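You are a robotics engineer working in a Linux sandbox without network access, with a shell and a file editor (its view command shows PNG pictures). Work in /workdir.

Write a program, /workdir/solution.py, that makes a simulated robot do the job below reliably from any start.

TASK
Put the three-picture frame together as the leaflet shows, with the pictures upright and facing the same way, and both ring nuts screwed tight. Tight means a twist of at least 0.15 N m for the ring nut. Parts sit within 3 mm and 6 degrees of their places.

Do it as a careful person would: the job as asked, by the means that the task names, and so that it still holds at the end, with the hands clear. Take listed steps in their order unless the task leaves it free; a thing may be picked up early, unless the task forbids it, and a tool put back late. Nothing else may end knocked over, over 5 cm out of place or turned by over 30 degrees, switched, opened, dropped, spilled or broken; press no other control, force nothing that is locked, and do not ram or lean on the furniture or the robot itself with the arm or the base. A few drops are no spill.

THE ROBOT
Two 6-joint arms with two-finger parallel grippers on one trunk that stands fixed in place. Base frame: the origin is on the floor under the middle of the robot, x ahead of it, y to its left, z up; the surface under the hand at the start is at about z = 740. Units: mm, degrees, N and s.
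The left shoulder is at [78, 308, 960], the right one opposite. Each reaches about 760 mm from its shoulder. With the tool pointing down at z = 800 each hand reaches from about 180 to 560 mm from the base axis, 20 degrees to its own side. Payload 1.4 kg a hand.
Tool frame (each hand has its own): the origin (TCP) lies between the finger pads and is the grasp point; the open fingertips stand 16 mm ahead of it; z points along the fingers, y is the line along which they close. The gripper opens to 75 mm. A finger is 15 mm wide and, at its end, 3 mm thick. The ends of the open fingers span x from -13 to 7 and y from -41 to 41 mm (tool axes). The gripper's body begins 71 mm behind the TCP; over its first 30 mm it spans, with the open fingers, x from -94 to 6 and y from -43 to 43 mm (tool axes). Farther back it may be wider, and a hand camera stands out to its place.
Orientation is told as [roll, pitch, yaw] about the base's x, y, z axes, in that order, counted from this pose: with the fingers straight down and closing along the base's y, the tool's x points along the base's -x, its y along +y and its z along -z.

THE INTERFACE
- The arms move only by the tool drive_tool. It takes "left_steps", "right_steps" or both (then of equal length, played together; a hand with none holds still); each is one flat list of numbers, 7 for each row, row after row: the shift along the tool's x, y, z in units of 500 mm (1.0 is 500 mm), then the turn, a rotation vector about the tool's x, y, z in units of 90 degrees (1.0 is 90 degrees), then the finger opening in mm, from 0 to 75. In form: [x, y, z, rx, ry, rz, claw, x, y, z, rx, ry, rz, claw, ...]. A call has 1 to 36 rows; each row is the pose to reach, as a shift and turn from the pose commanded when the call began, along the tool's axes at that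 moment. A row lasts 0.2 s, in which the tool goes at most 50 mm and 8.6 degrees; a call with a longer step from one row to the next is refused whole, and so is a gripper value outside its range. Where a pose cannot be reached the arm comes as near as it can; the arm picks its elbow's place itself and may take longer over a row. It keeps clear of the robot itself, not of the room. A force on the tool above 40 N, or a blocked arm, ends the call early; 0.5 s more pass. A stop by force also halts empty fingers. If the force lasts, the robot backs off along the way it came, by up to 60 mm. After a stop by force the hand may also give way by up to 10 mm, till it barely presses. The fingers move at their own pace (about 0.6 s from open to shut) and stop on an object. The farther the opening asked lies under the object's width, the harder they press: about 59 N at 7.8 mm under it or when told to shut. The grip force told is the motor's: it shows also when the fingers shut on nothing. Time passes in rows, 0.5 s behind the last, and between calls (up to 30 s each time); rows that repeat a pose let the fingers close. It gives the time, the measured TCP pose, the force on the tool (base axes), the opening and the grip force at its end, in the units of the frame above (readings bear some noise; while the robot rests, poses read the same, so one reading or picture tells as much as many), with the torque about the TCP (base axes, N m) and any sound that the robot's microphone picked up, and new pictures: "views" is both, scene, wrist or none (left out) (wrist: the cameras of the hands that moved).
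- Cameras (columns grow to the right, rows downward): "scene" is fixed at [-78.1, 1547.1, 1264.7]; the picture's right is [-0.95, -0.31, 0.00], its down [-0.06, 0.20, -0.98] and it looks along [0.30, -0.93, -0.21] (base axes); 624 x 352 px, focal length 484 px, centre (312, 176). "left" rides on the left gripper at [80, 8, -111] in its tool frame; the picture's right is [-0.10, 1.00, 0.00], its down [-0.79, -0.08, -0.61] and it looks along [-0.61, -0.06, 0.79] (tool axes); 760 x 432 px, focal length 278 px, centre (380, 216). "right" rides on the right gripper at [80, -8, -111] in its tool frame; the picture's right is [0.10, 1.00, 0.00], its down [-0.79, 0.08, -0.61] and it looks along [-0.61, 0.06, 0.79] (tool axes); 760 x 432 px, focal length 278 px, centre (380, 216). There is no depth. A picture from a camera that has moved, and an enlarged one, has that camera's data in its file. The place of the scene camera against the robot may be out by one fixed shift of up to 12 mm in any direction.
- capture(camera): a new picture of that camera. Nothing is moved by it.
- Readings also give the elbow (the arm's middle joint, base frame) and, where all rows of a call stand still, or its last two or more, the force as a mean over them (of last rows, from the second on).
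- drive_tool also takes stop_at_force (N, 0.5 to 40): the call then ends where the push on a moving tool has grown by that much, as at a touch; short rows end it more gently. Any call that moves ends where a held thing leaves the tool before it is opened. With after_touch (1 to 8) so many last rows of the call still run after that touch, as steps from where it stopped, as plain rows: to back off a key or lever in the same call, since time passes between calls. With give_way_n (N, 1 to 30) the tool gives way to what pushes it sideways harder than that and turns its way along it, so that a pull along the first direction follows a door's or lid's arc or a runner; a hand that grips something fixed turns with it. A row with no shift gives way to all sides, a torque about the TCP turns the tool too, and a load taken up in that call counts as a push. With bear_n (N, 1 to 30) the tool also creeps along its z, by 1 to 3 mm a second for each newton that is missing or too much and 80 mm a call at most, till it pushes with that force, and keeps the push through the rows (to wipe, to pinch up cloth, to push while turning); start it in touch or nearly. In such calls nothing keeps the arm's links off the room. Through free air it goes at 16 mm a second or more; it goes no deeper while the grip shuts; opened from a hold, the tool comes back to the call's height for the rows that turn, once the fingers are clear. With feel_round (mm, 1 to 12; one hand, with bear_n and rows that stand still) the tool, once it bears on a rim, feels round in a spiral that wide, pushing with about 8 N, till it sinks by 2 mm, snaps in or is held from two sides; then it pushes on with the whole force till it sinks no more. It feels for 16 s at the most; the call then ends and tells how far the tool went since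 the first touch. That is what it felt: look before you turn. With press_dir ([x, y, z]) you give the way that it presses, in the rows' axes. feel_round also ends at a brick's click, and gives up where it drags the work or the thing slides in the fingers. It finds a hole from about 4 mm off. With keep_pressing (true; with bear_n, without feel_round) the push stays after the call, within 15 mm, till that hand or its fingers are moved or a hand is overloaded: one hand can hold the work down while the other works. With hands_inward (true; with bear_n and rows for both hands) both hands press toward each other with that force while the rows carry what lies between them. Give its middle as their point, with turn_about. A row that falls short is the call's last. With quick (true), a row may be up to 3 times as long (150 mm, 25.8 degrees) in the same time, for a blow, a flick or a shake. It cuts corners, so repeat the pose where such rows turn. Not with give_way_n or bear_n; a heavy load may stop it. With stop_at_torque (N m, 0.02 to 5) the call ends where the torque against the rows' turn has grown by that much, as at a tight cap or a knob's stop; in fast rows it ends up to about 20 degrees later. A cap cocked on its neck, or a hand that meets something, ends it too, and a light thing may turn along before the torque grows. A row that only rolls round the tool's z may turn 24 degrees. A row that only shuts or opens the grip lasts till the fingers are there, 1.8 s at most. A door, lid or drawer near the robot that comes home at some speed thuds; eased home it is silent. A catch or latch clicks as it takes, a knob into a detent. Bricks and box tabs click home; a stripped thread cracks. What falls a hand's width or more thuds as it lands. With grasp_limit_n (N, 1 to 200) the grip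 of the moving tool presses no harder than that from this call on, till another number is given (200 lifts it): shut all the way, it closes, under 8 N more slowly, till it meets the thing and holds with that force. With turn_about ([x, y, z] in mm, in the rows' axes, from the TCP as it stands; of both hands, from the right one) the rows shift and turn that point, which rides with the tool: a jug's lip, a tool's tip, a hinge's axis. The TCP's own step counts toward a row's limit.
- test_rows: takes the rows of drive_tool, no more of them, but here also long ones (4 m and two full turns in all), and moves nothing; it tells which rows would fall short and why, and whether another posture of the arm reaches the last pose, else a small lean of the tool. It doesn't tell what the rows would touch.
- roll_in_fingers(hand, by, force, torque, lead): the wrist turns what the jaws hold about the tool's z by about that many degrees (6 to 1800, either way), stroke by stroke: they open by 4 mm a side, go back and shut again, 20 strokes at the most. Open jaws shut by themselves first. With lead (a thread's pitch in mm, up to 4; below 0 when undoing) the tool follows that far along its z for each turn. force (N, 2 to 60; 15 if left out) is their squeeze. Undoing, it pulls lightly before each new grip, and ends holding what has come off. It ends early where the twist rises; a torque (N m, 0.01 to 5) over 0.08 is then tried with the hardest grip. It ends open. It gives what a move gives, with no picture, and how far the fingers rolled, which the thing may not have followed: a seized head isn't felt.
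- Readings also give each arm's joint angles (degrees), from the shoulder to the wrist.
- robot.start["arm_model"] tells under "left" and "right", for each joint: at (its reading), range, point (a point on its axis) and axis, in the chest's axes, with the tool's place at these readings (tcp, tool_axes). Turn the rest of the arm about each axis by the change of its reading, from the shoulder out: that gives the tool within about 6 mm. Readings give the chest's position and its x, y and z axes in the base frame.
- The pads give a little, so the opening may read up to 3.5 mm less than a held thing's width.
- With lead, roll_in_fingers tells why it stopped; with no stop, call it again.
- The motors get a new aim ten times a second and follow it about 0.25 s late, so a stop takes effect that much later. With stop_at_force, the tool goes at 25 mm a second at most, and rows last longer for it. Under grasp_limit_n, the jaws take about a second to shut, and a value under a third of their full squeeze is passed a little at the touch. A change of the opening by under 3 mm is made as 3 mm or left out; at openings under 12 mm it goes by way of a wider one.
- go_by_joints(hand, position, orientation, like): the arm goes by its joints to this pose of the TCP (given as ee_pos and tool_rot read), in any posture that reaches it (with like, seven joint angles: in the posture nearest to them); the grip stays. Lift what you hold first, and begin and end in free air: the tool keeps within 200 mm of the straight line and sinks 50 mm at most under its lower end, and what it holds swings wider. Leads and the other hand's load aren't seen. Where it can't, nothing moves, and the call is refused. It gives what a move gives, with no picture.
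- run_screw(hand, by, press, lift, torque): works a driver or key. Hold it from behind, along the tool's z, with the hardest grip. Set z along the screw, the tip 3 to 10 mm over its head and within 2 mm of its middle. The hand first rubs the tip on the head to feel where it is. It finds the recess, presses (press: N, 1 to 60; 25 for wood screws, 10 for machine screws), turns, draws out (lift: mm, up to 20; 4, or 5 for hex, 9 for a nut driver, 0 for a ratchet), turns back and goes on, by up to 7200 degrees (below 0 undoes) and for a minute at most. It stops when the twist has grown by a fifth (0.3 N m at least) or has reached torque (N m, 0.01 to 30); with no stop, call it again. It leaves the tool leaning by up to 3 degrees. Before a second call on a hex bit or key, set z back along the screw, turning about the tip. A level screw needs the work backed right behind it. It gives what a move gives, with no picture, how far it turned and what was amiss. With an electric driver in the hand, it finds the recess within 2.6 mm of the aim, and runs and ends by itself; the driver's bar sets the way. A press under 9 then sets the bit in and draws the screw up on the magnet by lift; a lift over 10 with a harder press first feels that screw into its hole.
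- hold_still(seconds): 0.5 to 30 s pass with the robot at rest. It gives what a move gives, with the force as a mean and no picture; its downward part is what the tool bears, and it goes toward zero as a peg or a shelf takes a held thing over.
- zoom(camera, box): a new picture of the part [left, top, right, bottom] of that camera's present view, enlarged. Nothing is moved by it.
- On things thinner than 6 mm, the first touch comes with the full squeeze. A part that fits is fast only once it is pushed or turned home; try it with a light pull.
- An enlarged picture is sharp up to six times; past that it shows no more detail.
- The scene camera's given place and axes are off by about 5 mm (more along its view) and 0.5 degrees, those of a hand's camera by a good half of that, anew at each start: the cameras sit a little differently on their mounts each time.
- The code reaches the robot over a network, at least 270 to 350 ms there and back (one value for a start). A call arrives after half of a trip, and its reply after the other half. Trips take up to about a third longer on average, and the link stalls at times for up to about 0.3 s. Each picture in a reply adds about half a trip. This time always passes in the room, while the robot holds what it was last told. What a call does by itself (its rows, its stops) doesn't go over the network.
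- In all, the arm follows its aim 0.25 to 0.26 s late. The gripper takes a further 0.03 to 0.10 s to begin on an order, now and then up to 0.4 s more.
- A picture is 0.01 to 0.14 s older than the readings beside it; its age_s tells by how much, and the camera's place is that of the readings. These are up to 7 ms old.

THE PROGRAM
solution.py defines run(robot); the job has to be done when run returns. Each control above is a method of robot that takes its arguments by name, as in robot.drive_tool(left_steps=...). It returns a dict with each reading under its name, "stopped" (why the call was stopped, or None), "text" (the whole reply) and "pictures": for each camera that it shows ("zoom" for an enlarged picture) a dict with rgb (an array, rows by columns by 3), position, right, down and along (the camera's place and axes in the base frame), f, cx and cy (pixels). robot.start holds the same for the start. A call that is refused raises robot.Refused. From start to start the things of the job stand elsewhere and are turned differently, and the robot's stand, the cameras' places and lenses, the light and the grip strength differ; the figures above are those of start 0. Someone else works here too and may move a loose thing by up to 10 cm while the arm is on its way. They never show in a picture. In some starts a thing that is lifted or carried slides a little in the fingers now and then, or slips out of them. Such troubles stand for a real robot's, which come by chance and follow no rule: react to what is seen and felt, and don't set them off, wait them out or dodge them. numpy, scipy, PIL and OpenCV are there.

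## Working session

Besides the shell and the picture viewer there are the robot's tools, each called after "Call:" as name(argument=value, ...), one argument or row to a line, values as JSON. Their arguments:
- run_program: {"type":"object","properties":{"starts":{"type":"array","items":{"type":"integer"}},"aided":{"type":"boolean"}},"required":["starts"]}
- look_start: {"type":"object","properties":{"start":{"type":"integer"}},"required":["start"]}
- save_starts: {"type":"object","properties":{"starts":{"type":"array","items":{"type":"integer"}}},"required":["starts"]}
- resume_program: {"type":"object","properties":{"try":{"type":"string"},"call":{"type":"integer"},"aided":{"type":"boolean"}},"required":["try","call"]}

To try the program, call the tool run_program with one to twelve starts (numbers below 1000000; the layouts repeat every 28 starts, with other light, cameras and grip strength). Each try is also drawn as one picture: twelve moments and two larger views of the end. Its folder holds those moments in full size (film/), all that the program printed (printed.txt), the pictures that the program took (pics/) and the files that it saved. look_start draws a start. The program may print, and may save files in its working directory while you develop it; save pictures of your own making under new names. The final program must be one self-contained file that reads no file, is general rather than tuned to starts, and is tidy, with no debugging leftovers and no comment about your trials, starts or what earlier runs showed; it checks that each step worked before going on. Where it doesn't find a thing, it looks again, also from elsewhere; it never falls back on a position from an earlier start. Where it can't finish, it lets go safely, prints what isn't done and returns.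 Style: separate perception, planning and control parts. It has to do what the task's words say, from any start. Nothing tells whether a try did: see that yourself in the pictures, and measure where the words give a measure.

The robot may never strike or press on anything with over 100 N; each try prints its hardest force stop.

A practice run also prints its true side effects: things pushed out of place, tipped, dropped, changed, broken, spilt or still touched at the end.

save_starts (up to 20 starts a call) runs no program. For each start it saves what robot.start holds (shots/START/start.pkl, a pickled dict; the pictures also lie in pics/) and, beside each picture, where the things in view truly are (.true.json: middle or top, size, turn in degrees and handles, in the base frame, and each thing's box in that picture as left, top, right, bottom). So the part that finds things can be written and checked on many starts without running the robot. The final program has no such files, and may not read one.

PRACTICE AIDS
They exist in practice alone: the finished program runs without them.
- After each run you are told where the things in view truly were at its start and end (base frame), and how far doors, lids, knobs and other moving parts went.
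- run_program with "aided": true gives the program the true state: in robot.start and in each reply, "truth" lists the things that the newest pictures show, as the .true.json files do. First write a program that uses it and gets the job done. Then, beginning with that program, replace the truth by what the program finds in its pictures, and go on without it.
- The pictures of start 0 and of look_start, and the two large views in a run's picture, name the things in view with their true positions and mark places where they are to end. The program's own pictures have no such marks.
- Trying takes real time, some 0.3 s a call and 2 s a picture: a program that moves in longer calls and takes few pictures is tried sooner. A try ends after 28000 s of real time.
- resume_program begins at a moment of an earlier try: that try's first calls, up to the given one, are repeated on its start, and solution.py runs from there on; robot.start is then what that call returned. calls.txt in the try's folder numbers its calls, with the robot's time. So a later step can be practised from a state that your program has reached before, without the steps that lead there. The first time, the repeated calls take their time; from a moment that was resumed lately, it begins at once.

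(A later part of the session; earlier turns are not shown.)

```bash
cd /workdir && cat src/p80_skills.py src/p70_ctrl.py
```

```text
# ======================================================================================================================
# Control: skills
# ======================================================================================================================

Lookout = namedtuple("Lookout", "hand joints")
SHUT = 1.5
# Where one try after another is aimed, in units of the tolerance, in case the pictures mislead a little.
DITHER = 1.3 * np.array([(0, 0), (0, 0), (0, 0), (1, 0), (-1, 0), (0, 1), (0, -1), (0, 0)])


def sparing_step(J, miss):
    """The step that mends most of a miss with the fewest joints, since each joint that moves adds its own error."""
    count = J.shape[1]
    masks = lattice(*[(0, 1)] * count)[1:]
    steps = np.array([-np.linalg.solve((J * mask).T @ (J * mask) + 0.05 * np.eye(count), (J * mask).T @ miss)
                      for mask in masks])
    return np.clip(steps[np.argmin(np.linalg.norm(miss + steps @ J.T, axis=1) + 0.3 * masks.sum(1))], -3, 3)


class Worker:
    """Looks at things, takes them, carries them and lowers them into places."""

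    def __init__(self, robot):
        self.world = Map()
        self.link, self.planner = Link(robot, self.world), Planner(self.world)
        self.left, self.right = self.hands = tuple(self.world.hands.values())
        self.arms = {hand: Arm(self.link, hand) for hand in self.hands}
        self.eyes = {hand: Eye(self.link, hand) for hand in self.hands}
        self.move, self.home, self.taken, self.shunned = None, None, None, []

    def other(self, hand):
        return self.left if hand is self.right else self.right

    def go(self, hand, q):
        self.arms[hand].follow(self.planner.route(hand, q))

    def park(self, hand, insist=True):
        """Takes a hand out of the way. If the other hand bars that way and holds nothing, it goes first."""
        q = joints_for(hand.side, shift(260, -430 * SENSE[hand.side], 1000) @ FINGERS_DOWN)
        if np.abs(q - hand.joints).max() > 3:
            try:
                path = self.planner.route(hand, q)
            except Trouble:
                if not insist or self.planner.load(self.other(hand)):
                    raise
                self.park(self.other(hand), False)
                path = self.planner.route(hand, q)
            self.arms[hand].follow(path)

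    def calibrate(self, hand):
        """Finds where the camera sits on the hand, from the fingers that it sees."""
        for opening in (30, 48):
            self.arms[hand].set_jaws(opening)
            shot = self.eyes[hand].shoot(apply(hand.pose, [(0, -opening / 2, 5), (0, opening / 2, 5)]))
            self.eyes[hand].fit(shot, hand, finger_shape(hand.opening))

    def look(self, hand, thing, *others, frame=None, margin=10.0):
        """Fits a thing, and others with it, in the closest picture of it (or of the points `frame`) that the camera
        gives from where it is. Returns the share of its outline that is there; nought unless it was found, along
        with one of the others at least."""
        shot = self.eyes[hand].shoot(apply(thing.pose, thing.kind.balls[:, :3]) if frame is None else frame, margin)
        around = [self.eyes[hand].fit(shot, body).found for body in others]
        fit = self.eyes[hand].fit(shot, thing)
        return fit.support * (fit.found and (any(around) or not others))

    def look_from(self, lookouts, frames, thing, *others, margin=10.0):
        """The same for several frames from each lookout; a lookout without joint angles is where its hand is."""
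        def way(lookout):
            return 0 if lookout.joints is None else np.abs(lookout.joints - lookout.hand.joints).max()

        found = []
        for lookout in sorted(lookouts, key=way):
            if way(lookout) > 3:
                self.go(*lookout)
            found.append(any([self.look(lookout.hand, thing, *others, frame=frame, margin=margin) for frame in frames]))
        return found

    def approach(self, hand, thing, grip):
        """Brings the open fingers around a thing; returns by how much they miss the grip."""
        arm = self.arms[hand]

        def tool(back=0.0):
            return stance(thing) @ grip.tool @ shift(z=-back)

        self.park(self.other(hand))
        arm.set_jaws(grip.opening, 1)
        self.go(hand, hand.joints_for(tool(45)))
        self.shunned.append(tool())
        least = 0.68 if thing.kind is HEAD else 0.5     # half of a rail's outline fits any long edge
        if self.look(hand, thing, margin=15) < least:
            self.world.loosen(thing, spread([3] * 3, [3] * 3))
            if self.look(hand, thing, margin=25) < least:
                raise Trouble(f"the {thing.kind.name} is not where it was")
        room = min((grip.opening - grip.width) / 2 - 1.5, 3.0)
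        for tries in range(7):
            arm.glide(tool(22), pace=8, learn=0.7)
            self.look(hand, thing)
            note('  near', offset(tool(22), hand.pose))
            if abs(offset(hand.pose, tool(22))[1]) < room + 0.08 * tries:
                break
            arm.glide(tool(40), pace=10, learn=0)
        arm.glide(shift(z=-grip.sink) @ tool(), pace=7, learn=0)
        high = (hand.pose - tool())[2, 3]
        if 1.7 < high < 5:
            arm.dip((high + grip.sink) / (hand.pose - hand.tool_at(hand.joints + np.eye(6)[1]))[2, 3])
            note('  lower', high, (hand.pose - tool())[2, 3])
        return offset(tool(), hand.pose)

    def take(self, hand, thing, grip):
        arm, miss = self.arms[hand], self.approach(hand, thing, grip)
        if miss[2] < -4.5:
            note('take', thing.kind.name, hand.side, 'miss', miss)
            raise Trouble(f"the fingers do not get around the {thing.kind.name}")
        for rider in self.world.things:
            if rider.carrier is thing:
                self.world.hand_over(rider, None)
        self.home, self.taken = thing.pose, hand.pose
        tool = inv(thing.pose) @ stance(thing) @ grip.tool @ nudge(miss * (1, 0, 1, 0, 1, 0))
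        arm.set_jaws(0, 2)
        note('take', thing.kind.name, hand.side, 'miss', miss, 'width', hand.opening)
        if grip.width == RING_WIDTH and 2.5 < hand.opening < 5:     # the ring has rolled, and is held by its faces
            tool = turn(2, 90) @ tool
        elif not max(grip.width - 5, SHUT) < hand.opening < grip.width + 1.5:
            raise Trouble(f"the {thing.kind.name} is not in the fingers")
        doubt = spread(2, 1, 2, 5, 8, 5) if thing.kind is NUT else spread(1, 0.3, 1, 0.4, 1.5, 0.4)
        self.world.put(thing, inv(tool), recast(doubt, tool), hand)
        arm.glide(shift(z=25) @ hand.pose, pace=8, learn=0)
        self.check_hold(thing)
        self.shunned.pop()

    def drag(self, nut, grips):
        """Hooks the fingertips into the ring of a lying nut that is hard to grip, and draws it into the open."""
        hand, hook, way = self.planner.best_drag(nut, grips)
        arm = self.arms[hand]
        self.park(self.other(hand))
        arm.set_jaws(0, 1)
        self.go(hand, hand.joints_for(shift(z=35) @ stance(nut) @ hook.tool))
        for height in (22, 16, -hook.sink):
            if not self.look(hand, nut, margin=15) and height > 20:
                raise Trouble("the ring nut is not where it was")
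            arm.glide(shift(z=height) @ stance(nut) @ hook.tool, learn=0.7 * (height > 0))
            note('  hook', height, hand.pose[:3, 3] - (stance(nut) @ hook.tool)[:3, 3])
        arm.glide(pose(way) @ shift(z=-hook.sink) @ stance(nut) @ hook.tool, pace=4, learn=0)
        note('  dragged', way, hand.pose[:3, 3] - (stance(nut) @ hook.tool)[:3, 3])
        self.world.put(nut, pose(way) @ nut.pose, spread([10] * 3, [30] * 3))
        arm.glide(shift(z=35) @ hand.pose, pace=8, learn=0)
        arm.set_jaws(WIDEST, 1)

    def check_hold(self, thing, *others, lookouts=(), frames=(None,)):
        """Looks at a thing in the fingers, where it may have slid."""
        if thing.carrier.opening < SHUT:
            raise Trouble(f"the {thing.kind.name} has slipped out of the fingers")
        for slide, margin in ((spread(0.3, 0.05, 0.3, 0.1, 0.5, 0.1), 10), (spread(4, 0.3, 4, 1, 8, 1), 25)):
            self.world.loosen(thing, recast(slide, inv(thing.place)))
            found = self.look_from(lookouts or [Lookout(thing.carrier, None)], frames, thing, *others, margin=margin)
            if all(found):
                break
        if not any(found):
            raise Trouble(f"the {thing.kind.name} is not seen where it should be")

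    def carry(self, thing, place):
        self.go(thing.carrier, thing.carrier.joints_for(place @ inv(thing.place)))

    def let_go(self, thing, opening):
        hand = thing.carrier
        self.world.hand_over(thing, None)
        self.world.loosen(thing, spread([1] * 3, [1] * 3))
        self.arms[hand].set_jaws(opening, 3)
        self.arms[hand].glide(hand.pose @ shift(z=-40), pace=10, learn=0)

    def put_down(self, thing, place, opening):
        """Lowers a thing till it is stopped, and tries a little to the side where that happens too early."""
        arm = self.arms[thing.carrier]
        self.carry(thing, shift(z=20) @ place)
        for aside in 2 * DITHER[2:7]:
            if aside.any():
                arm.glide(shift(z=10) @ thing.carrier.pose, shift(*aside, 20) @ place @ inv(thing.place), learn=0)
            with suppress(Trouble):
                self.check_hold(thing)
            for depth in (5, 9, 13):
                arm.glide(shift(*aside, -depth) @ place @ inv(thing.place), pace=4, learn=0)
                note('put down', depth, thing.pose[:3, 3] - place[:3, 3])
                if thing.pose[2, 3] - place[2, 3] > 2.5 - depth:
                    break
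            if thing.pose[2, 3] - place[2, 3] < 6:
                break
        self.let_go(thing, opening)

    def put_back(self, thing, opening):
        """Lets go of a thing with the hand just where it took it, however the thing lies in the fingers."""
        hand = thing.carrier
        self.world.put(thing, inv(self.taken) @ self.home, np.eye(6), hand)
        self.carry(thing, shift(z=20) @ self.home)
        self.arms[hand].glide(self.taken, pace=4, learn=0)
        self.let_go(thing, opening)

    def fetch(self, thing, grips, goals, spots=()):
        """Gets a thing into a hand in such a way that it can be brought to one of the goals."""
        for _ in range(5):
            if thing.carrier is None:
                self.move = move = self.planner.next_move(thing, grips, goals, spots, self.shunned)
                note('move', thing.kind.name, '%.2f' % move.cost, move.hand.side, 'lean %.0f' % (180 - tilt_of(move.grip.tool)), move.grip.width, move.place[:3, 3], move.final)
                if not np.isfinite(move.cost):
                    break
                self.take(move.hand, thing, move.grip)
            if self.move.final:
                costs = [np.abs(offset(stack([goal])[0], self.move.place)).max() / 300 for goal in goals]
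                return self.move._replace(place=self.planner.easiest(thing, self.move.grip, goals, costs))
            spots = [spot for spot in spots if np.abs(offset(spot, self.move.place)).max() > 5]
            turns, grip = np.arange(-30, 31, 10), self.move.grip
            places = pose(self.move.place[:3, 3]) @ turn(2, turns) @ pose(R=self.move.place[:3, :3])
            self.put_down(thing, self.planner.easiest(thing, grip, places, np.abs(turns) / 15), grip.opening)
            self.world.loosen(thing, spread([1] * 3, [2] * 3))
            self.look(self.move.hand, thing)
        raise Trouble(f"no way was found to take the {thing.kind.name}")

    def held(self):
        """The thing that is in the fingers, if any. One that has slipped out is taken off the map."""
        thing = next((thing for thing in self.world.things if isinstance(thing.carrier, Hand)), None)
        if thing and thing.carrier.opening < SHUT:
            self.world.remove(thing)
            return None
        return thing

    def caught(self, thing):
        """Whether a held thing is still among others, so that it would drag them along."""
        return self.planner.clearance(thing.pose[None], thing.kind.balls, [thing])[0] < 0

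    def draw_clear(self, hand):
        """Takes a hand straight up, till it is clear of everything along with what it holds."""
        poses = shift(z=np.arange(0.0, 121, 10)) @ hand.pose
        poses = poses[np.minimum.accumulate(np.isfinite(hand.joints_for(poses)).all(1))]
        clear = np.flatnonzero(self.planner.room(hand, hand.joints_for(poses)) > 15) if len(poses) else []
        if len(poses) > 1 and 0 not in clear:
            self.arms[hand].glide(poses[clear[0] if len(clear) else -1], pace=8, learn=0)

    def aim(self, thing, base, place, points, look, within, height=8.0):
        """Hovers a held thing over its pose `place` on `base`, such that a dip of the shoulder brings its `points`
        `within` so many mm (along x and y) of where they are then. `look()` brings the map up to date.
        Returns the degrees of dip for each mm, and the height that the thing hovers at."""
        hand = thing.carrier
        arm, joints = self.arms[hand], [0, 1, 2, 5][:2 + len(points)]

        def misses(q):
            now, lower = (apply(inv(base.pose) @ hand.tool_at(q + dip * np.eye(6)[1]) @ thing.place, points)
                          for dip in (0, 1))
            away = now - apply(place, points)
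            aside = (away - (lower - now) * away[:, 2:] / (lower - now)[:, 2:])[:, :2]
            return np.r_[(aside / within).ravel(), (away[:, 2].min() - height) / 3], (now - lower)[:, 2].mean()

        def askew():
            now = inv(base.pose) @ thing.pose
            return np.abs(offset(place, now)[3:]).max() > 2.5 or np.ptp(apply(now, points)[:, 2]) > 6

        for trims in range(24):
            if trims == 0 or askew():
                arm.glide(*(base.pose @ shift(z=np.array([height + 10, height + 2])) @ place @ inv(thing.place)),
                          about=apply(thing.place, points).mean(0), learn=0.7)
                note('  level', offset(base.pose @ place, thing.pose)[3:], arm.centre)
            else:
                miss = misses(hand.joints)[0]
                J = np.array([misses(hand.joints + 0.1 * np.eye(6)[k])[0] - miss for k in joints]).T / 0.1
                arm.trim(np.eye(6)[joints].T @ sparing_step(J, miss))
            if trims == 0 or trims % 5 == 4 or np.abs(misses(hand.joints)[0]).max() < 1 + 0.06 * trims:
                look()
            miss, sink = misses(hand.joints)
            note('  aim', trims, miss[:-1].reshape(-1, 2).ravel() * np.tile(within, len(points)), 'h %.1f' % (height + 3 * miss[-1]), offset(base.pose @ place, thing.pose)[3:])
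            if np.abs(miss).max() < 1 + 0.06 * trims and not askew():
                return 1 / sink, height + 3 * miss[-1]
        raise Trouble(f"the {thing.kind.name} cannot be brought over its place")

    def peck(self, thing, base, place, points, look, within, depth, tries=0):
        """Aims, and dips to `depth` mm below the place. Returns the degrees of dip for each mm."""
        rate, height = self.aim(thing, base, shift(*DITHER[tries] * within) @ place, points, look, within)
        self.arms[thing.carrier].dip(rate * (height + depth))
        note('  PECK c%d' % CALLS[0], *(apply(inv(base.pose) @ thing.pose, points) - apply(place, points)))
        return rate

    def lower(self, thing, base, places, about=(0, 0, 0), pace=4.0):
        """Leads a held thing through poses on `base`, with its point `about` on straight lines."""
        tools = base.pose @ stack(places) @ inv(thing.place)
        self.arms[thing.carrier].glide(*tools, about=apply(thing.place, about), pace=pace, learn=0)
# ======================================================================================================================
# Control: the link to the robot, and arms that make up for their own friction
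# ======================================================================================================================

class Link:
    """Makes the calls, and hands every reading on to the map."""

    def __init__(self, robot, world):
        self.robot, self.world = robot, world
        self.read(robot.start)

    def call(self, control, **arguments):
        try:
            reply = getattr(self.robot, control)(**arguments)
        except self.robot.Refused as refusal:
            raise Trouble(f"{control} was refused: {refusal}") from refusal
        self.read(reply)
        return reply

    def read(self, reply):
        for side, hand in self.world.hands.items():
            if side + "_ee_pos" not in reply:
                continue
            q = np.delete(np.array(reply[side + "_joint angles"], float), 2)
            axes = Rotation.from_euler("xyz", reply[side + "_tool_rot"], degrees=True).as_matrix()
            tool = pose(reply[side + "_ee_pos"], axes)
            J = joint_jacobian(side, q)
            q += np.linalg.solve(J.T @ J + 0.5 * np.eye(6), J.T @ offset(tool_at(side, q), tool @ FINGERS_DOWN))
            if hand.reading is not None:
                hand.play = np.clip(hand.play - (q - hand.reading) / 0.15, -1, 1)
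                self.world.moved(hand, np.abs(q - hand.reading).max())
            hand.reading, hand.opening = q, float(reply[side + "_grip_width"])


class Arm:
    """Moves one hand. A joint stops short of its command by a lag that depends on the way it last went;
    the commands lead by that lag, which is learned as the arm moves."""
    FRICTION = np.array([0.38, 0.8, 0.68, 0.42, 0.42, 0.4])
    CREEP_GAIN = np.array([0.3, 0.3, 0.3, 1, 1, 0.7])

    def __init__(self, link, hand):
        self.link, self.hand, self.side = link, hand, hand.side
        self.commanded, self.jaws = None, WIDEST
        self.centre, self.band = np.zeros(6), self.FRICTION.copy()
        self.synchronise()

    def synchronise(self):
        """Gives the arm an absolute command, so that the rows that follow start from a known pose."""
        q = np.clip(self.hand.reading + self.centre, *JOINT_RANGES)
        self.commanded, tool = tool_at(self.side, self.hand.reading), tool_at(self.side, q)
        angles = Rotation.from_matrix((tool @ inv(FINGERS_DOWN))[:3, :3]).as_euler("xyz", degrees=True)
        with suppress(Trouble):
            self.link.call("go_by_joints", hand=self.side, position=tool[:3, 3].tolist(), orientation=angles.tolist(),
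                           like=np.insert(q, 2, 0).tolist())
            self.commanded = tool

    def send(self, poses, jaws=None, **options):
        """Commands these poses, a row each. Any stop is trouble, unless it only tells that something shifted in the
        jaws as they moved."""
        standing, self.jaws = jaws is not None, self.jaws if jaws is None else float(jaws)
        poses = stepped(stack([self.commanded, poses]), 45, 8)
        while len(poses):
            steps = offset(self.commanded, poses[:36]) / (500, 500, 500, 90, 90, 90)
            rows = np.c_[steps, np.full(len(steps), self.jaws)]
            rows = rows[np.maximum.accumulate(np.linalg.norm(rows[:, 3:6], axis=1)) < 1.9]
            reply = self.link.call("drive_tool", **{self.side + "_steps": rows.ravel().tolist()}, **options)
            self.commanded, poses = poses[len(rows) - 1], poses[len(rows):]
            astray = np.linalg.norm(self.commanded[:3, 3] - tool_at(self.side, self.hand.reading)[:3, 3]) > 35
            if reply["stopped"] or astray:
                self.synchronise()
                if not standing:
                    raise Trouble(f"the {self.side} arm was stopped: {reply['stopped'] or 'it fell short'}")
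                return self.link.call("drive_tool", **{self.side + "_steps": [0, 0, 0, 0, 0, 0, self.jaws] * 3})
        return reply

    def follow(self, path, learn=0.4, **options):
        """Takes the joints along a path. Where nothing is in the way, the share `learn` of the miss corrects the lag,
        and so does the creeping of joints that were to stay still."""
        hand, path = self.hand, np.asarray(path, float)
        if not np.isfinite(path).all():
            raise Trouble(f"the {self.side} arm cannot reach")
        anchor = start = hand.joints
        way, run, aims = np.zeros(6), np.zeros(6), []
        for q in path:
            going = np.abs(q - anchor) > np.where(way == np.sign(q - anchor), 0.0, 0.03)
            turned = going & (np.sign(q - anchor) != way)
            run = np.where(turned, 0, run) + going * np.abs(q - anchor)
            way, anchor = np.where(going, np.sign(q - anchor), way), np.where(going, q, anchor)
            aims.append(anchor + way * self.band * np.interp(run, (0, 0.1, 0.8, 2), (0.2, 0.62, 0.8, 1)))
        reply = self.send(tool_at(self.side, np.array(aims) + self.centre), **options)
        hand.play = np.where(run > 1.0, -way, hand.play)
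        short = learn * np.clip(anchor - hand.joints, -1, 1) * (run > 0.5)
        crept = np.clip(hand.joints - start, -1, 1) * (run == 0) * (learn > 0)
        crept += 0.3 * self.band * np.clip(crept / 0.2, -1, 1) ** 3
        self.centre = np.clip(self.centre + 0.8 * short - self.CREEP_GAIN * crept, -1.8, 1.8)
        self.band = np.clip(self.band + 0.2 * short * way, 0.6 * self.FRICTION, 1.5 * self.FRICTION)
        return reply

    def glide(self, *goals, pace=6.0, about=(0, 0, 0), **options):
        """Goes through the tool poses on straight lines for the tool's point `about`, by `pace` mm a row.
        A wrist joint that would only stick and slip is held still, and the big joints make up for it."""
        hand, point = self.hand, pose(about)
        poses = stepped(stack([hand.pose, *goals]) @ point, pace, min(0.6 * pace, 5.0)) @ inv(point)
        path = np.clip(hand.joints_for(poses, loosely=True), *JOINT_RANGES)
        if np.abs(offset(poses, hand.tool_at(path))).max() > 8:
            raise Trouble(f"the {self.side} arm cannot reach")
        still = (np.abs(path - hand.joints).max(0) < 0.55) & (np.arange(6) > 2)
        J = (adjoint(inv(point)) @ joint_jacobian(self.side, hand.joints))[:3]
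        withheld = (path - hand.joints) * still
        path = path - withheld + np.pad(withheld @ np.linalg.solve(J[:, :3], J).T, ((0, 0), (0, 3)))
        return self.follow(path, **options)

    def trim(self, step):
        """Turns some joints by small angles. Each swings out first, so that it always comes in from the same side."""
        out = -np.array([1.2, 1.8, 1.8, 2, 2, 2.5]) * (step != 0)
        self.follow(self.hand.joints + step + np.outer((0.7, 1, 1, 0.75, 0.5, 0.3, 0.15, 0.05, 0), out), learn=0.45)

    def dip(self, degrees):
        """Lowers the tool by the shoulder alone: the other joints stay stuck, so the way is known exactly."""
        self.follow(self.hand.joints + np.outer((0.6, 1), degrees * np.eye(6)[1]), learn=0)

    def set_jaws(self, opening, rows=3, **options):
        return self.send(stack([self.commanded] * rows), opening, **options)


class Eye:
    """Takes pictures with one hand's camera and corrects the map by them."""

    def __init__(self, link, hand):
        self.link, self.world, self.hand = link, link.world, hand
        first = Shot(link.robot.start["pictures"][hand.side])
        self.focal, self.size = first.f, first.size

    def shoot(self, points=None, margin=12.0):
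        """The whole picture, or the closest enlargement that shows these points with a margin in mm."""
        if points is not None:
            seen = apply(inv(self.hand.camera), np.reshape(points, (-1, 3)))
            pixels = self.focal * seen[:, :2] / np.maximum(seen[:, 2:], 1) + self.size / 2
            rim = self.focal * margin / max(seen[:, 2].min(), 50)
            half = self.size / 2 * max(1 / 6, ((np.ptp(pixels, axis=0) + 2 * rim) / self.size).max())
            if half[0] < 0.42 * self.size[0]:
                middle = np.clip((pixels.min(0) + pixels.max(0)) / 2, half, self.size - half)
                reply = self.link.call("zoom", camera=self.hand.side, box=np.r_[middle - half, middle + half].tolist())
                return Shot(reply["pictures"]["zoom"])
        return Shot(self.link.call("capture", camera=self.hand.side)["pictures"][self.hand.side])

    def trial(self, shot, body, shape=None):
        """Fits a thing where it is expected. The fit agrees if enough of the outline lies there, and the thing
        counts as found if enough of it shows as well."""
        seen, _, doubt = self.world.expect(body, self.hand)
        shape = shape or body.kind.shape
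        fit = fit_shape(shape, seen, shot, self.world.blockers(self.hand, body), doubt + shape.error)
        step = offset(seen, fit.seen)
        surprise = step @ np.linalg.solve(doubt + shape.error, step)
        fit.agrees = fit.support > max(0.55, 0.95 - 0.05 * fit.pieces) and surprise < 60
        fit.found = fit.agrees and fit.pieces >= 8
        return fit

    def fit(self, shot, body, shape=None):
        """Fits a thing, and corrects the map if the fit agrees."""
        fit = self.trial(shot, body, shape)
        if fit.agrees:
            self.world.saw(body, self.hand, fit, (shape or body.kind.shape).error)
        return fit
```

```bash
cd /workdir && cat src/p90_job.py
```

```text
# ======================================================================================================================
# The job
# ======================================================================================================================

PICTURE_PLACES = {"flower": 81.1, "elephant": 0.0, "fish": -81.1}
HOLDER_PLAY = spread(0.35, 0.5, 0.05, 0.03, 0.2, 0.1)
SEATED = {POST: spread(0.25, 0.25, 0.1, 0.1, 0.1, 1.0), HEAD: spread(0.6, 0.6, 0.15, 0.04, 0.3, 0.2)}
WIGGLES = ((0, 0), (-2, 0), (2, 0), (0, 3), (0, -3), (-2, 3), (-2, -3), (2, 3), (2, -3))
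TURNING_FORCE = 30
# The joints' friction makes up as much as 0.15 N m of the twist that is read.
TIGHT_READING, FIRM_READING = 0.35, 0.45
# The hand that puts a part in, the part's kind, its place on the foot rail, and the things that are seen with it.
Goal = namedtuple("Goal", "hand kind place others")


class Assembly(Surveyor):
    """The steps of the leaflet."""

    def __init__(self, robot):
        super().__init__(robot)
        self.foot, self.holder, self.goal = None, None, None

    def steps(self):
        """What is to be done, in order. The first nut waits just over the head rail, so that it does not lever the
        rail's other end up."""
        return [("finding the parts", self.take_stock),
                *[(f"post {k + 1}", partial(self.set_post, SOCKETS[socket])) for k, socket in enumerate((1, 0, 2, 3))],
                *[(f"picture {k + 1}", self.set_card) for k in range(3)],
                ("the head rail", self.set_head),
                ("putting on the right ring nut", partial(self.set_nut, -ROD)),
                ("running down the right ring nut", partial(self.screw, -ROD, False)),
                ("putting on the left ring nut", partial(self.set_nut, ROD)),
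                ("tightening the left ring nut", partial(self.screw, ROD, True)),
                ("tightening the right ring nut", partial(self.screw, -ROD, True))]

    def attempt(self, step):
        """Does a step, and starts it again after trouble; tells whether it was done."""
        self.goal = None
        for count in range(10):
            try:
                if not (count and self.recover(keep=count % 2)):
                    step()
                return True
            except Exception as trouble:    # whatever went wrong, the hands must not be left in the work
                print(f"Trouble: {trouble}.")
                note('TROUBLE c%d' % CALLS[0], trouble, '' if isinstance(trouble, Trouble) else 'CRASH ' + traceback.format_exc()[-500:])
        return False

    def recover(self, keep):
        """Brings the hands clear and the map up to date. With `keep`, what is still in the fingers stays there.
        Tells whether the part has turned out to be in its place."""
        thing = self.held()
        if thing and self.goal and self.off_goal(thing)[0] < 4:
            self.world.remove(thing)
            thing = None
        for hand in sorted(self.hands, key=lambda hand: len(self.planner.load(hand))):
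            arm = self.arms[hand]
            if not thing or thing.carrier is not hand:
                arm.set_jaws(np.clip(hand.opening + 15, 40, WIDEST) if arm.jaws < 20 else arm.jaws, grasp_limit_n=200)
            arm.centre /= 2
            self.world.jolted(hand)
            self.draw_clear(hand)
        if thing:
            self.park(self.other(thing.carrier))
        if thing and (keep or self.caught(thing)):
            self.check_hold(thing)
            return False
        if thing:
            self.put_away(thing)
        for hand in self.hands:
            self.park(hand)
            self.world.distrust(hand)
        if self.goal and self.goal.kind in self.missing() and self.settled():
            return True
        if self.foot:
            self.survey()
        if self.foot and tilt_of(self.foot.place) > 3:
            self.stand_up()
        return False

    def stand_up(self):
        """Takes a frame that has tipped by its head rail, and seats it in its holder again."""
        head = self.at(HEAD, 0)
        upright = self.holder.pose @ head.place
        move = self.planner.next_move(head, head_grips(), [upright], (), self.shunned)
        self.approach(move.hand, head, move.grip)
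        arm, tool = self.arms[move.hand], inv(head.pose) @ move.hand.pose
        arm.set_jaws(0, 2)
        arm.glide(*(shift(z=np.array([1.0, -3])) @ upright @ tool), pace=3, learn=0)
        note('stood up', offset(upright @ tool, move.hand.pose), LOG[-1]['F'], truth_of('head rail', upright[:3, 3]))
        arm.set_jaws(move.grip.opening)
        arm.glide(move.hand.pose @ shift(z=-40), pace=10, learn=0)
        self.bumped(move.hand)

    def put_away(self, thing):
        """Puts a held thing down on a free spot, or else where it was taken."""
        rest = LYING if thing.kind is NUT and tilt_of(self.home) > 45 else np.eye(4)
        spots, grip = self.spots(thing, rest) if thing.kind in (POST, NUT) else [], self.move.grip
        try:
            self.check_hold(thing)
            self.put_down(thing, self.planner.easiest(thing, grip, [self.home, *spots], 0), grip.opening)
        except Trouble:
            if not thing.carrier:
                raise
            self.put_back(thing, grip.opening)

    def leave(self):
        """Lets go of everything and takes the hands out of the way."""
        for _ in range(2):
            try:
                thing = self.held()
                for hand in self.hands:
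                    if self.arms[hand].jaws < 20 and not (thing and thing.carrier is hand):
                        self.arms[hand].set_jaws(60)
                    self.draw_clear(hand)
                if thing and self.caught(thing):
                    self.let_go(thing, self.move.grip.opening)
                elif thing:
                    self.put_away(thing)
                for hand in self.hands:
                    self.park(hand)
                return
            except Exception as trouble:
                print(f"Trouble: {trouble}.")

    def part(self, kind):
        """The loose things of a kind; only the one in the fingers if there is one."""
        things = self.loose(kind)
        if not things:
            raise Trouble(f"no {kind.name} is to be seen")
        return [thing for thing in things if thing.carrier] or things

    def at(self, kind, y):
        """The part of a kind that sits in the frame at this y; None if there is none."""
        built_in = [thing for thing in self.every(kind) if thing.carrier is self.foot]
        return next((thing for thing in built_in if abs(thing.place[1, 3] - y) < 15), None)

    def take_stock(self):
        for hand in self.hands:
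            self.park(hand)
            self.calibrate(hand)
        self.survey()
        if not self.every(FOOT):
            raise Trouble("the foot rail is not to be seen")
        foot = self.every(FOOT)[0]
        for hand in self.hands:
            for slant in (0.7, 0.1):
                side = SENSE[hand.side]
                near_half = foot.pose[:3, 3] - (0, 60 * side, 0)
                self.go(hand, self.planner.viewpoint(hand, near_half, 260, (0.5, slant * side, -1)))
                self.eyes[hand].fit(self.eyes[hand].shoot(), foot)
            self.park(hand)
        self.foot, self.holder = foot, self.every(HOLDER)[0]
        self.world.hand_over(self.holder, None)
        self.world.put(foot, np.eye(4), HOLDER_PLAY, self.holder)
        report(self)

    def spots(self, thing, rest=np.eye(4)):
        """Free places, near the holder and in the trays, where a thing may be put down to take it anew."""
        places = [self.foot.pose @ shift(x, y, TABLE - RAIL_TOP)
                  for x, y in ((-105, -70), (-105, 0), (-105, 70), (110, 0))]
        places += [tray.pose @ shift(x, 5, 5) for tray in self.every(TRAY) if tray.pose[1, 3] > 0 for x in (20, 110)]
        along, step = (range(-140, 141, 35), 180) if thing.kind is HEAD else ((0,), 45)
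        free = self.planner.clearance(stack(places), lattice(0, along, 36, 32), [thing]) > 0
        spots = [place @ turn(2, yaw) @ rest for place in stack(places)[free] for yaw in range(0, 360, step)]
        return [spot for spot in spots if self.planner.clearance(spot[None], thing.kind.balls, [thing])[0] > 1]

    def bumped(self, hand):
        """After a touch on the frame, which has some play in its holder."""
        self.world.jolted(hand)
        self.world.put(self.foot, np.eye(4), HOLDER_PLAY, self.holder)

    def watch(self, thing, place, frames, others, sights=()):
        """Sets up two views of the place on the frame where a held thing is to go in: the holding hand's and one
        across it, or else the free hand's along two sights. Returns a function that looks from them."""
        hand, watcher = thing.carrier, self.other(thing.carrier)
        self.goal = Goal(hand, thing.kind, place, others)
        frames = [apply(self.foot.pose, corners_of(box)) for box in frames]
        point, lookouts = np.mean(frames, (0, 1)), [] if sights else [Lookout(hand, None)]
        across, before = unit(np.cross(point - hand.camera[:3, 3], EZ)), None
        for wanted in sights or [np.array([across, -across]) - 0.4 * EZ]:
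            for room in (18, 45):
                with suppress(Trouble):
                    joints = self.planner.viewpoint(watcher, frames, 270 if sights else 230, wanted, room, before)
                    self.go(watcher, joints)
                    lookouts.append(Lookout(watcher, joints))
                    note('  view', unit(point - hand.camera[:3, 3]), point - watcher.camera[:3, 3], 'q', hand.joints)
                    break
            shot, before = self.eyes[watcher].shoot(), point - watcher.camera[:3, 3]
            for body in others:
                self.eyes[watcher].fit(shot, body)
        shot = self.eyes[hand].shoot()
        for body in others:
            self.eyes[hand].fit(shot, body)
        return partial(self.check_hold, thing, *others, lookouts=lookouts, frames=frames)

    def off_goal(self, thing):
        """How many mm and degrees a part is from the place that it is being put in."""
        miss = offset(self.foot.pose @ self.goal.place, thing.pose)
        return np.linalg.norm(miss[:3]), np.abs(miss[3:]).max()

    def settled(self, *sights):
        """Looks for the part at the place that it was to go in, from one side after another; it is left on the map if
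        it is there. A sight of None is the view from where the hand is."""
        hand, kind, place, others = self.goal
        doubt = spread(0.2, 0.2, 1, 2, 2, 10) if kind is NUT else spread(0.8, 0.8, 2.5, 0.7, 0.7, 3)
        tolerance = (3, 90 if kind is NUT else 4)
        thing, found = self.world.add(kind, place, doubt, self.foot), False
        try:
            for wanted in (*sights, (1, 0.5, -0.7), (1, -0.5, -0.7), (1, 0, -0.3)):
                if wanted:
                    self.park(self.other(hand))
                    middle = apply(self.foot.pose @ place, kind.middle)
                    self.go(hand, self.planner.viewpoint(hand, middle, 240, wanted, 35))
                    self.eyes[hand].fit(self.eyes[hand].shoot(), self.foot)
                self.world.put(thing, place, doubt, self.foot)
                found = self.look(hand, thing, *others) and all(np.less(self.off_goal(thing), tolerance))
                note('SETTLED', kind.name, found, offset(place, thing.place), truth_of(NAMES[kind.name], apply(thing.pose, kind.middle)))
                if found:
                    break
        finally:
            if not found:
                self.world.remove(thing)
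            elif kind in SEATED:
                self.world.put(thing, place, SEATED[kind], self.foot)
        return found

    def release(self, thing, opening):
        """Lets go of a part, and checks that it has settled in its place."""
        self.let_go(thing, opening)
        self.world.remove(thing)
        if not self.settled(None):
            raise Trouble(f"the {thing.kind.name} has not settled in its place")

    def set_post(self, y):
        """Tips a post so that a corner dips into the socket, slides that into the socket's corner, and rights it."""
        foot, outer = self.foot, abs(y) > 100
        grips = post_grips(outer)
        hovering = stack([np.eye(4), shift(z=20) @ turn(1, -6), shift(z=20) @ turn(1, 6)])
        seats = [foot.pose @ shift(0, y, -SOCKET_DEPTH) @ hovering @ turn(2, yaw) for yaw in (0, 180)]
        loose = self.part(POST)
        costs = [self.planner.next_move(post, grips, seats, (), self.shunned).cost for post in loose]
        distances = np.linalg.norm([post.pose[:3, 3] - seats[0][0, :3, 3] for post in loose], axis=1)
        post = loose[np.argmin(np.minimum(costs, 2) + distances / 1000)]
        if tilt_of(post.pose) > 45:
            rest = LYING_POSTS[round(abs(post.pose[2, 1]))]
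            move = self.fetch(post, lying_post_grips(), self.spots(post), self.spots(post, rest))
            self.put_down(post, move.place, move.grip.opening)
        move = self.fetch(post, grips, seats, self.spots(post))
        hand, facing = move.hand, turn(2, 0 if (inv(foot.pose) @ move.place)[0, 0] > 0 else 180)
        seat = shift(0, y, -SOCKET_DEPTH) @ facing
        side = -np.sign(y) if outer else SENSE[hand.side]
        corner = np.array([10, 9 * side, 0])

        def tipped(dx, dy, height, tilt=6):
            about_corner = pose(corner) @ turn(1, tilt) @ turn(0, -side * tilt) @ pose(-corner)
            return shift(dx, y + side * dy, height) @ about_corner @ facing

        def press(*stroke):
            self.lower(post, foot, [tipped(*step) for step in stroke], apply(facing, corner))
            note('    corner', stroke[-1], corner_at(), offset(foot.pose @ seat, post.pose)[3:], np.array(LOG[-1]['F']))

        def corner_at():
            return (apply(inv(foot.pose) @ post.pose @ facing, corner) - corner - (0, y, 0)) * (1, side, 1)

        self.carry(post, foot.pose @ shift(z=28) @ tipped(-3, -3, 0))
        look = self.watch(post, seat, [((-12, y - 25, -10), (12, y + 25, 75))], [foot])
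        for _ in range(5):
            self.peck(post, foot, tipped(-3, -3, 0), apply(facing, [corner]), look, (1.3, 1.3), 4)
            push = np.full(2, 2.0)
            for _ in range(3):
                press((*push, corner_at()[2] - 2.5))
                if corner_at()[2] < -3.5 or corner_at()[:2].max() > 3.5 or corner_at()[:2].min() > -0.3:
                    break
                push += 3 * (corner_at()[:2] < -0.3)
            if corner_at()[:2].max() < 3.5:
                press((*push, -8, 3))
                press((*push / 2, -12, 0), (0, 0, -13, 0))
            self.bumped(hand)
            look()
            note('  seen', offset(foot.pose @ seat, post.pose))
            if offset(foot.pose @ seat, post.pose)[2] < 3.5:
                break
            self.arms[hand].glide(shift(z=22) @ hand.pose, pace=8, learn=0)
        else:
            raise Trouble("the post does not go into its socket")
        self.release(post, 29 if outer and move.grip.width < 19 else move.grip.opening)

    def sway(self, post):
        """Posts stand loosely in their sockets; one that is touched may lean."""
        upright = next(shift(0, y, -SOCKET_DEPTH) for y in SOCKETS if self.at(POST, y) is post)
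        facing = turn(2, 0 if post.place[0, 0] > 0 else 180)
        self.world.put(post, upright @ facing, spread(0.25, 0.25, 0.1, 2.5, 2.5, 1.0), self.foot)

    def set_card(self):
        """Leads the nearest picture into the grooves where the leaflet has it, and lets it slide home."""
        card = min(self.part(CARD), key=lambda card: card.pose[0, 3])
        wanting = [name for name, y in PICTURE_PLACES.items() if not self.at(CARD, y)]
        y = PICTURE_PLACES[min(wanting, key=lambda name: abs(wrap(card.hue - ART_HUES[name])))]
        foot, top, posts = self.foot, POST_HEIGHT - SOCKET_DEPTH, [self.at(POST, s) for s in SOCKETS if abs(s - y) < 45]
        move = self.fetch(card, card_grips(), [foot.pose @ shift(0, y, np.array([top - 22, top + 12]))])
        corners = np.array([(0, -35, 0), (0, 35, 0)], float)

        def sunk():
            """How deep the higher corner is between the posts; nought if an edge is not in line with its groove."""
            self.bumped(move.hand)
            for post in posts:
                self.sway(post)
            look()
            gaps = []
            for post in posts:
                edge = apply(inv(post.pose) @ card.pose, [(0, 35 * np.sign(post.place[1, 3] - y), z) for z in (0, 70)])
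                gaps.append(edge[0] + (edge[1] - edge[0]) * (POST_HEIGHT - edge[0, 2]) / (edge[1, 2] - edge[0, 2]))
                gaps[-1][2] = edge[0, 2] - POST_HEIGHT
            note('  grooves', *gaps, *[offset(foot.pose, p.pose @ turn(2, 0 if p.place[0, 0] > 0 else 180))[3:5] for p in posts])
            return -np.max(gaps, 0)[2] * np.all(np.abs(gaps)[:, :2] < (5, 8.2))

        self.carry(card, foot.pose @ shift(0, y, top + 24))
        look = self.watch(card, shift(y=y), [((-10, y - 50, top - 30), (10, y + 50, top + 70))], [foot, *posts])
        for tries in range(8):
            look()
            a, b = (apply(inv(foot.pose) @ post.pose, (0, 0, POST_HEIGHT)) for post in posts)
            mouth = shift(*(a + b)[:2] / 2, top) @ turn(2, np.degrees(np.arctan2(a[0] - b[0], b[1] - a[1])))
            note('  mouth', a, b)
            rate = self.peck(card, foot, mouth, corners, look, (0.5, 0.4), 4.5, tries)
            depth = sunk()
            if 0.3 < depth < 3:
                self.arms[move.hand].dip(4 * rate)
                depth = sunk()
            if depth >= 3:
                self.lower(card, foot, [shift(0, y, top - 19)])
                if sunk() > 8:
                    break
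            self.lower(card, foot, [shift(0, y, top + 20)], pace=8)
            self.world.loosen(card, spread(0, 0, 0, 0, 0, 2))
        else:
            raise Trouble("the picture does not go into the grooves")
        note('card in', offset(foot.pose @ shift(0, y, 0), card.pose))
        for post in posts:
            self.sway(post)
        self.release(card, move.grip.opening)

    def set_head(self):
        foot, head = self.foot, self.part(HEAD)[0]
        goals = [foot.pose @ shift(z=np.array([70, 120])) @ turn(2, yaw) for yaw in (0, 180)]
        move = self.fetch(head, head_grips(), goals, self.spots(head))
        hand, facing = move.hand, turn(2, 0 if (inv(foot.pose) @ move.place)[0, 0] > 0 else 180)
        side, holes = -SENSE[hand.side], np.array([(0, -ROD, 0), (0, ROD, 0)])

        def height():
            self.bumped(hand)
            look()
            note('  ends', *(apply(inv(foot.pose) @ head.pose @ facing, holes) - holes))
            return apply(inv(foot.pose) @ head.pose, holes)[:, 2].max()

        def press(top, level, stroke, wiggles):
            """Pushes the rail down from `top` toward `level`, a little aside where it sticks; returns its height."""
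            for dx, dy in wiggles:
                if top > level:
                    self.lower(head, foot, [shift(dx, dy, z) @ facing for z in stroke])
                    top = height()
            return top

        self.carry(head, foot.pose @ shift(z=ROD_TOP + 25) @ facing)
        self.look(hand, head)
        ends = [((-17, y - 25, 0), (17, y + 25, 125)) for y in (-125, 125)]
        sights = [(1, 0.7 * side, -0.5), (-0.35, side, -0.6)]
        look = self.watch(head, shift(z=HEAD_SEAT) @ facing, ends, [foot], sights)
        self.world.loosen(head, spread(0, 12, 0, 0, 0, 0))
        look()
        for tries in range(8):
            self.peck(head, foot, shift(z=ROD_TOP) @ facing, holes, look, (0.9, 0.7), 9, tries)
            top = height()
            if top < ROD_TOP - 1.7:
                top = press(top, 89, (92, 82), WIGGLES[:2])
            if top <= 89:
                break
            self.lower(head, foot, [shift(z=ROD_TOP + 20) @ facing], pace=8)
        else:
            raise Trouble("the head rail does not go onto the rods")
        if press(top, HEAD_SEAT + 1.7, (82, 65), WIGGLES) > HEAD_SEAT + 1.7:
            raise Trouble("the head rail does not go down onto the posts")
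        self.release(head, move.grip.opening)

    def set_nut(self, y):
        """Slips a nut over the tip of a rod, as far as the thread, where it stays by itself."""
        foot, top = self.foot, shift(0, y, ROD_TOP)
        goals = [foot.pose @ top @ shift(z=np.array([-5, 12])) @ turn(2, yaw) for yaw in range(0, 360, 20)]
        nut = min(self.part(NUT), key=lambda nut: nut.pose[0, 3])
        if nut.carrier is None:
            nut = self.inspect(nut)
        lying = tilt_of(nut.pose) > 45
        grips, spots = (lying_nut_grips(), self.spots(nut, LYING)) if lying else (standing_nut_grips(), self.spots(nut))
        for bearable in (2.2, 2.4, 2.8):
            if not lying or nut.carrier:
                break
            if self.planner.next_move(nut, grips, goals, spots, self.shunned).cost < bearable:
                break
            self.drag(nut, grips)
            nut = self.inspect(nut)
        move = self.fetch(nut, grips, goals, spots)
        hand, mouth = move.hand, top @ turn(2, yaw_of(inv(foot.pose) @ move.place))

        def sunk():
            self.bumped(hand)
            look()
            note('  nut at', offset(foot.pose @ mouth, nut.pose))
            miss = (inv(foot.pose @ top) @ nut.pose)[:3, 3]
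            return np.hypot(*miss[:2]), -miss[2]

        self.carry(nut, foot.pose @ shift(z=25) @ mouth)
        perch = shift(z=THREAD_START - ROD_TOP) @ mouth
        look = self.watch(nut, perch, [((-12, y - 18, 55), (12, y + 18, 140))], [foot, *self.every(HEAD)])
        for tries in range(8):
            rate = self.peck(nut, foot, mouth, np.zeros((1, 3)), look, (0.6, 0.6), 5, tries)
            aside, depth = sunk()
            # If the thread has caught the nut after all, a short lift shows it; a long one would take the frame along.
            for push, enough in ((3.5, 3.8), (6, 3.8), (9, 3.0), (-6, 3.0), (12, 3.0)):
                if 0.4 < depth < enough and aside < 1 + 0.6 * depth:
                    self.arms[hand].dip(push * rate)
                    aside, depth = sunk()
            if aside < 3.5 and depth > 3.0:
                break
            self.lower(nut, foot, [shift(z=16) @ mouth])
        else:
            raise Trouble("the ring nut does not go onto the rod")
        self.release(nut, move.grip.opening)

    def best_swing(self, nut):
        """The hand, the grip and the yaws, clockwise, of the longest easy stroke about a nut's axis."""
        axis, yaws, options = pose(nut.pose[:3, 3]), np.arange(270.0, -271, -5), []
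        for hand, lean in itertools.product(self.hands, (10, 15, 20, 25, 30, 35)):
            tools = shift(z=np.array([3.0, -8]))[:, None] @ axis @ turn(2, yaws) @ turning_grip(0, lean).tool
            easy = yaws[strain(hand.joints_for(tools)).max(0) < 0.4]
            for run in np.split(easy, np.flatnonzero(np.diff(easy) < -5) + 1):
                stroke = run[max(0, len(run) - 37) // 2:][:37]
                options.append((5 * len(stroke) - 2.5 * lean, hand, turning_grip(0, lean), stroke))
        return max(options, key=lambda option: option[0])[1:]

    def screw(self, y, tighten):
        """Runs a nut down stroke by stroke, till it is just over the head rail or, with `tighten`, till it is tight."""
        foot, nut = self.foot, self.at(NUT, y)
        hand, grip, yaws = self.best_swing(nut)
        arm, eye = self.arms[hand], self.eyes[hand]
        note('swing', hand.side, yaws[0], yaws[-1], 180 - tilt_of(grip.tool))

        def tools(yaws):
            return foot.pose @ shift(0, y, nut.place[2, 3]) @ turn(2, yaws) @ grip.tool

        def swing(start, end, learn=0.0):
            way = np.linspace(start, end, int(abs(end - start) / 5) + 1)
            return arm.follow(hand.joints_for(tools(way)), learn)[hand.side + "_moment"][2]

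        def look(turned=0.0):
            shot = eye.shoot(apply(foot.pose, lattice((-12, 12), (y - 20, y + 20), (70, 130))))
            for body in (foot, *self.every(HEAD)):
                eye.fit(shot, body)
            place = shift(0, y, nut.place[2, 3] + turned * THREAD_PITCH / 360) @ turn(2, yaw_of(nut.place) + turned)
            supports = {}
            for slip, give in itertools.product((0, 45, -45, 90), (0.4, 2.0)):
                if max(supports.values(), default=0) < 0.7:
                    self.world.put(nut, place @ turn(2, slip), spread(0.25, 0.25, give, 0.7, 0.7, 18), foot)
                    fit = eye.trial(shot, nut)
                    supports[slip, give] = fit.support * fit.found
            slip, give = max(supports, key=supports.get)
            self.world.put(nut, place @ turn(2, slip), spread(0.25, 0.25, give, 0.7, 0.7, 18), foot)
            if not eye.fit(shot, nut).found:
                raise Trouble("the ring nut is not seen on its rod")
            note('  nut z %.2f' % nut.place[2, 3], 'slip %.0f' % yaw_of(inv(place) @ nut.place), len(supports), truth_of('ring nut', nut.pose[:3, 3]), truth_of('head rail', nut.pose[:3, 3]))

        def stroke(yaw, free):
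            """Turns the nut by its `free` degrees and, to tighten it, on by small steps till it is firm or the grip
            gives. Returns the yaw reached and the highest twist read."""
            end, twists = yaws[-1] if tighten else max(yaw - free, yaws[-1]), [0.0]
            arm.set_jaws(0, grasp_limit_n=200 if tighten and yaw - free > end else TURNING_FORCE)
            while yaw > end and hand.opening > 12 and twists[-1] < FIRM_READING:
                aim = max(yaw - max(free, 10), end)
                try:
                    twists.append(swing(yaw - 5, aim))
                    note('    twist', aim, twists[-1], hand.opening)
                except Trouble:
                    reached = np.abs(hand.joints_for(tools(yaws), loosely=True) - hand.joints).max(1).argmin()
                    aim = min(yaws[reached], yaw - 5)
                yaw, free = aim, free - (yaw - aim)
                if max(twists) >= max(TIGHT_READING, twists[-1] + 0.08):
                    break
            arm.set_jaws(grip.opening)
            self.bumped(hand)
            return yaw, max(twists)

        self.park(self.other(hand))
        arm.set_jaws(grip.opening, 1)
        middle, yaw = yaws[len(yaws) // 2], yaws[0]
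        self.go(hand, hand.joints_for(tools(middle) @ shift(z=-45)))
        for back in (15, 0):
            look()
            arm.glide(tools(middle) @ shift(z=-back), learn=0.7)
        swing(middle, yaw, 0.4)
        look()
        for _ in range(45):
            start, free = yaws[0], 5 * np.floor((nut.place[2, 3] - HEAD_TOP - 0.8) / THREAD_PITCH * 72)
            if free < 35 and not tighten:
                break
            if tighten and free < start - yaws[-1]:
                # The fingers would slip off the ring's edges, so they go past them to the barrel.
                start = yaws[np.argmax(np.abs(wrap(yaw_of(nut.place) + 75 - yaws[:-4], 180)) < 40)]
            if start != yaw:
                swing(yaw, start, 0.4)
            yaw, twist = stroke(start, free)
            look(yaw - start)
            if nut.place[2, 3] < HEAD_TOP + 1.5 and twist >= TIGHT_READING:
                break
        else:
            raise Trouble("the ring nut does not run down its rod")
        swing(yaw, middle)
        arm.glide(tools(middle) @ shift(z=-45), pace=10, learn=0)
        arm.set_jaws(grip.opening, 1, grasp_limit_n=200)
```

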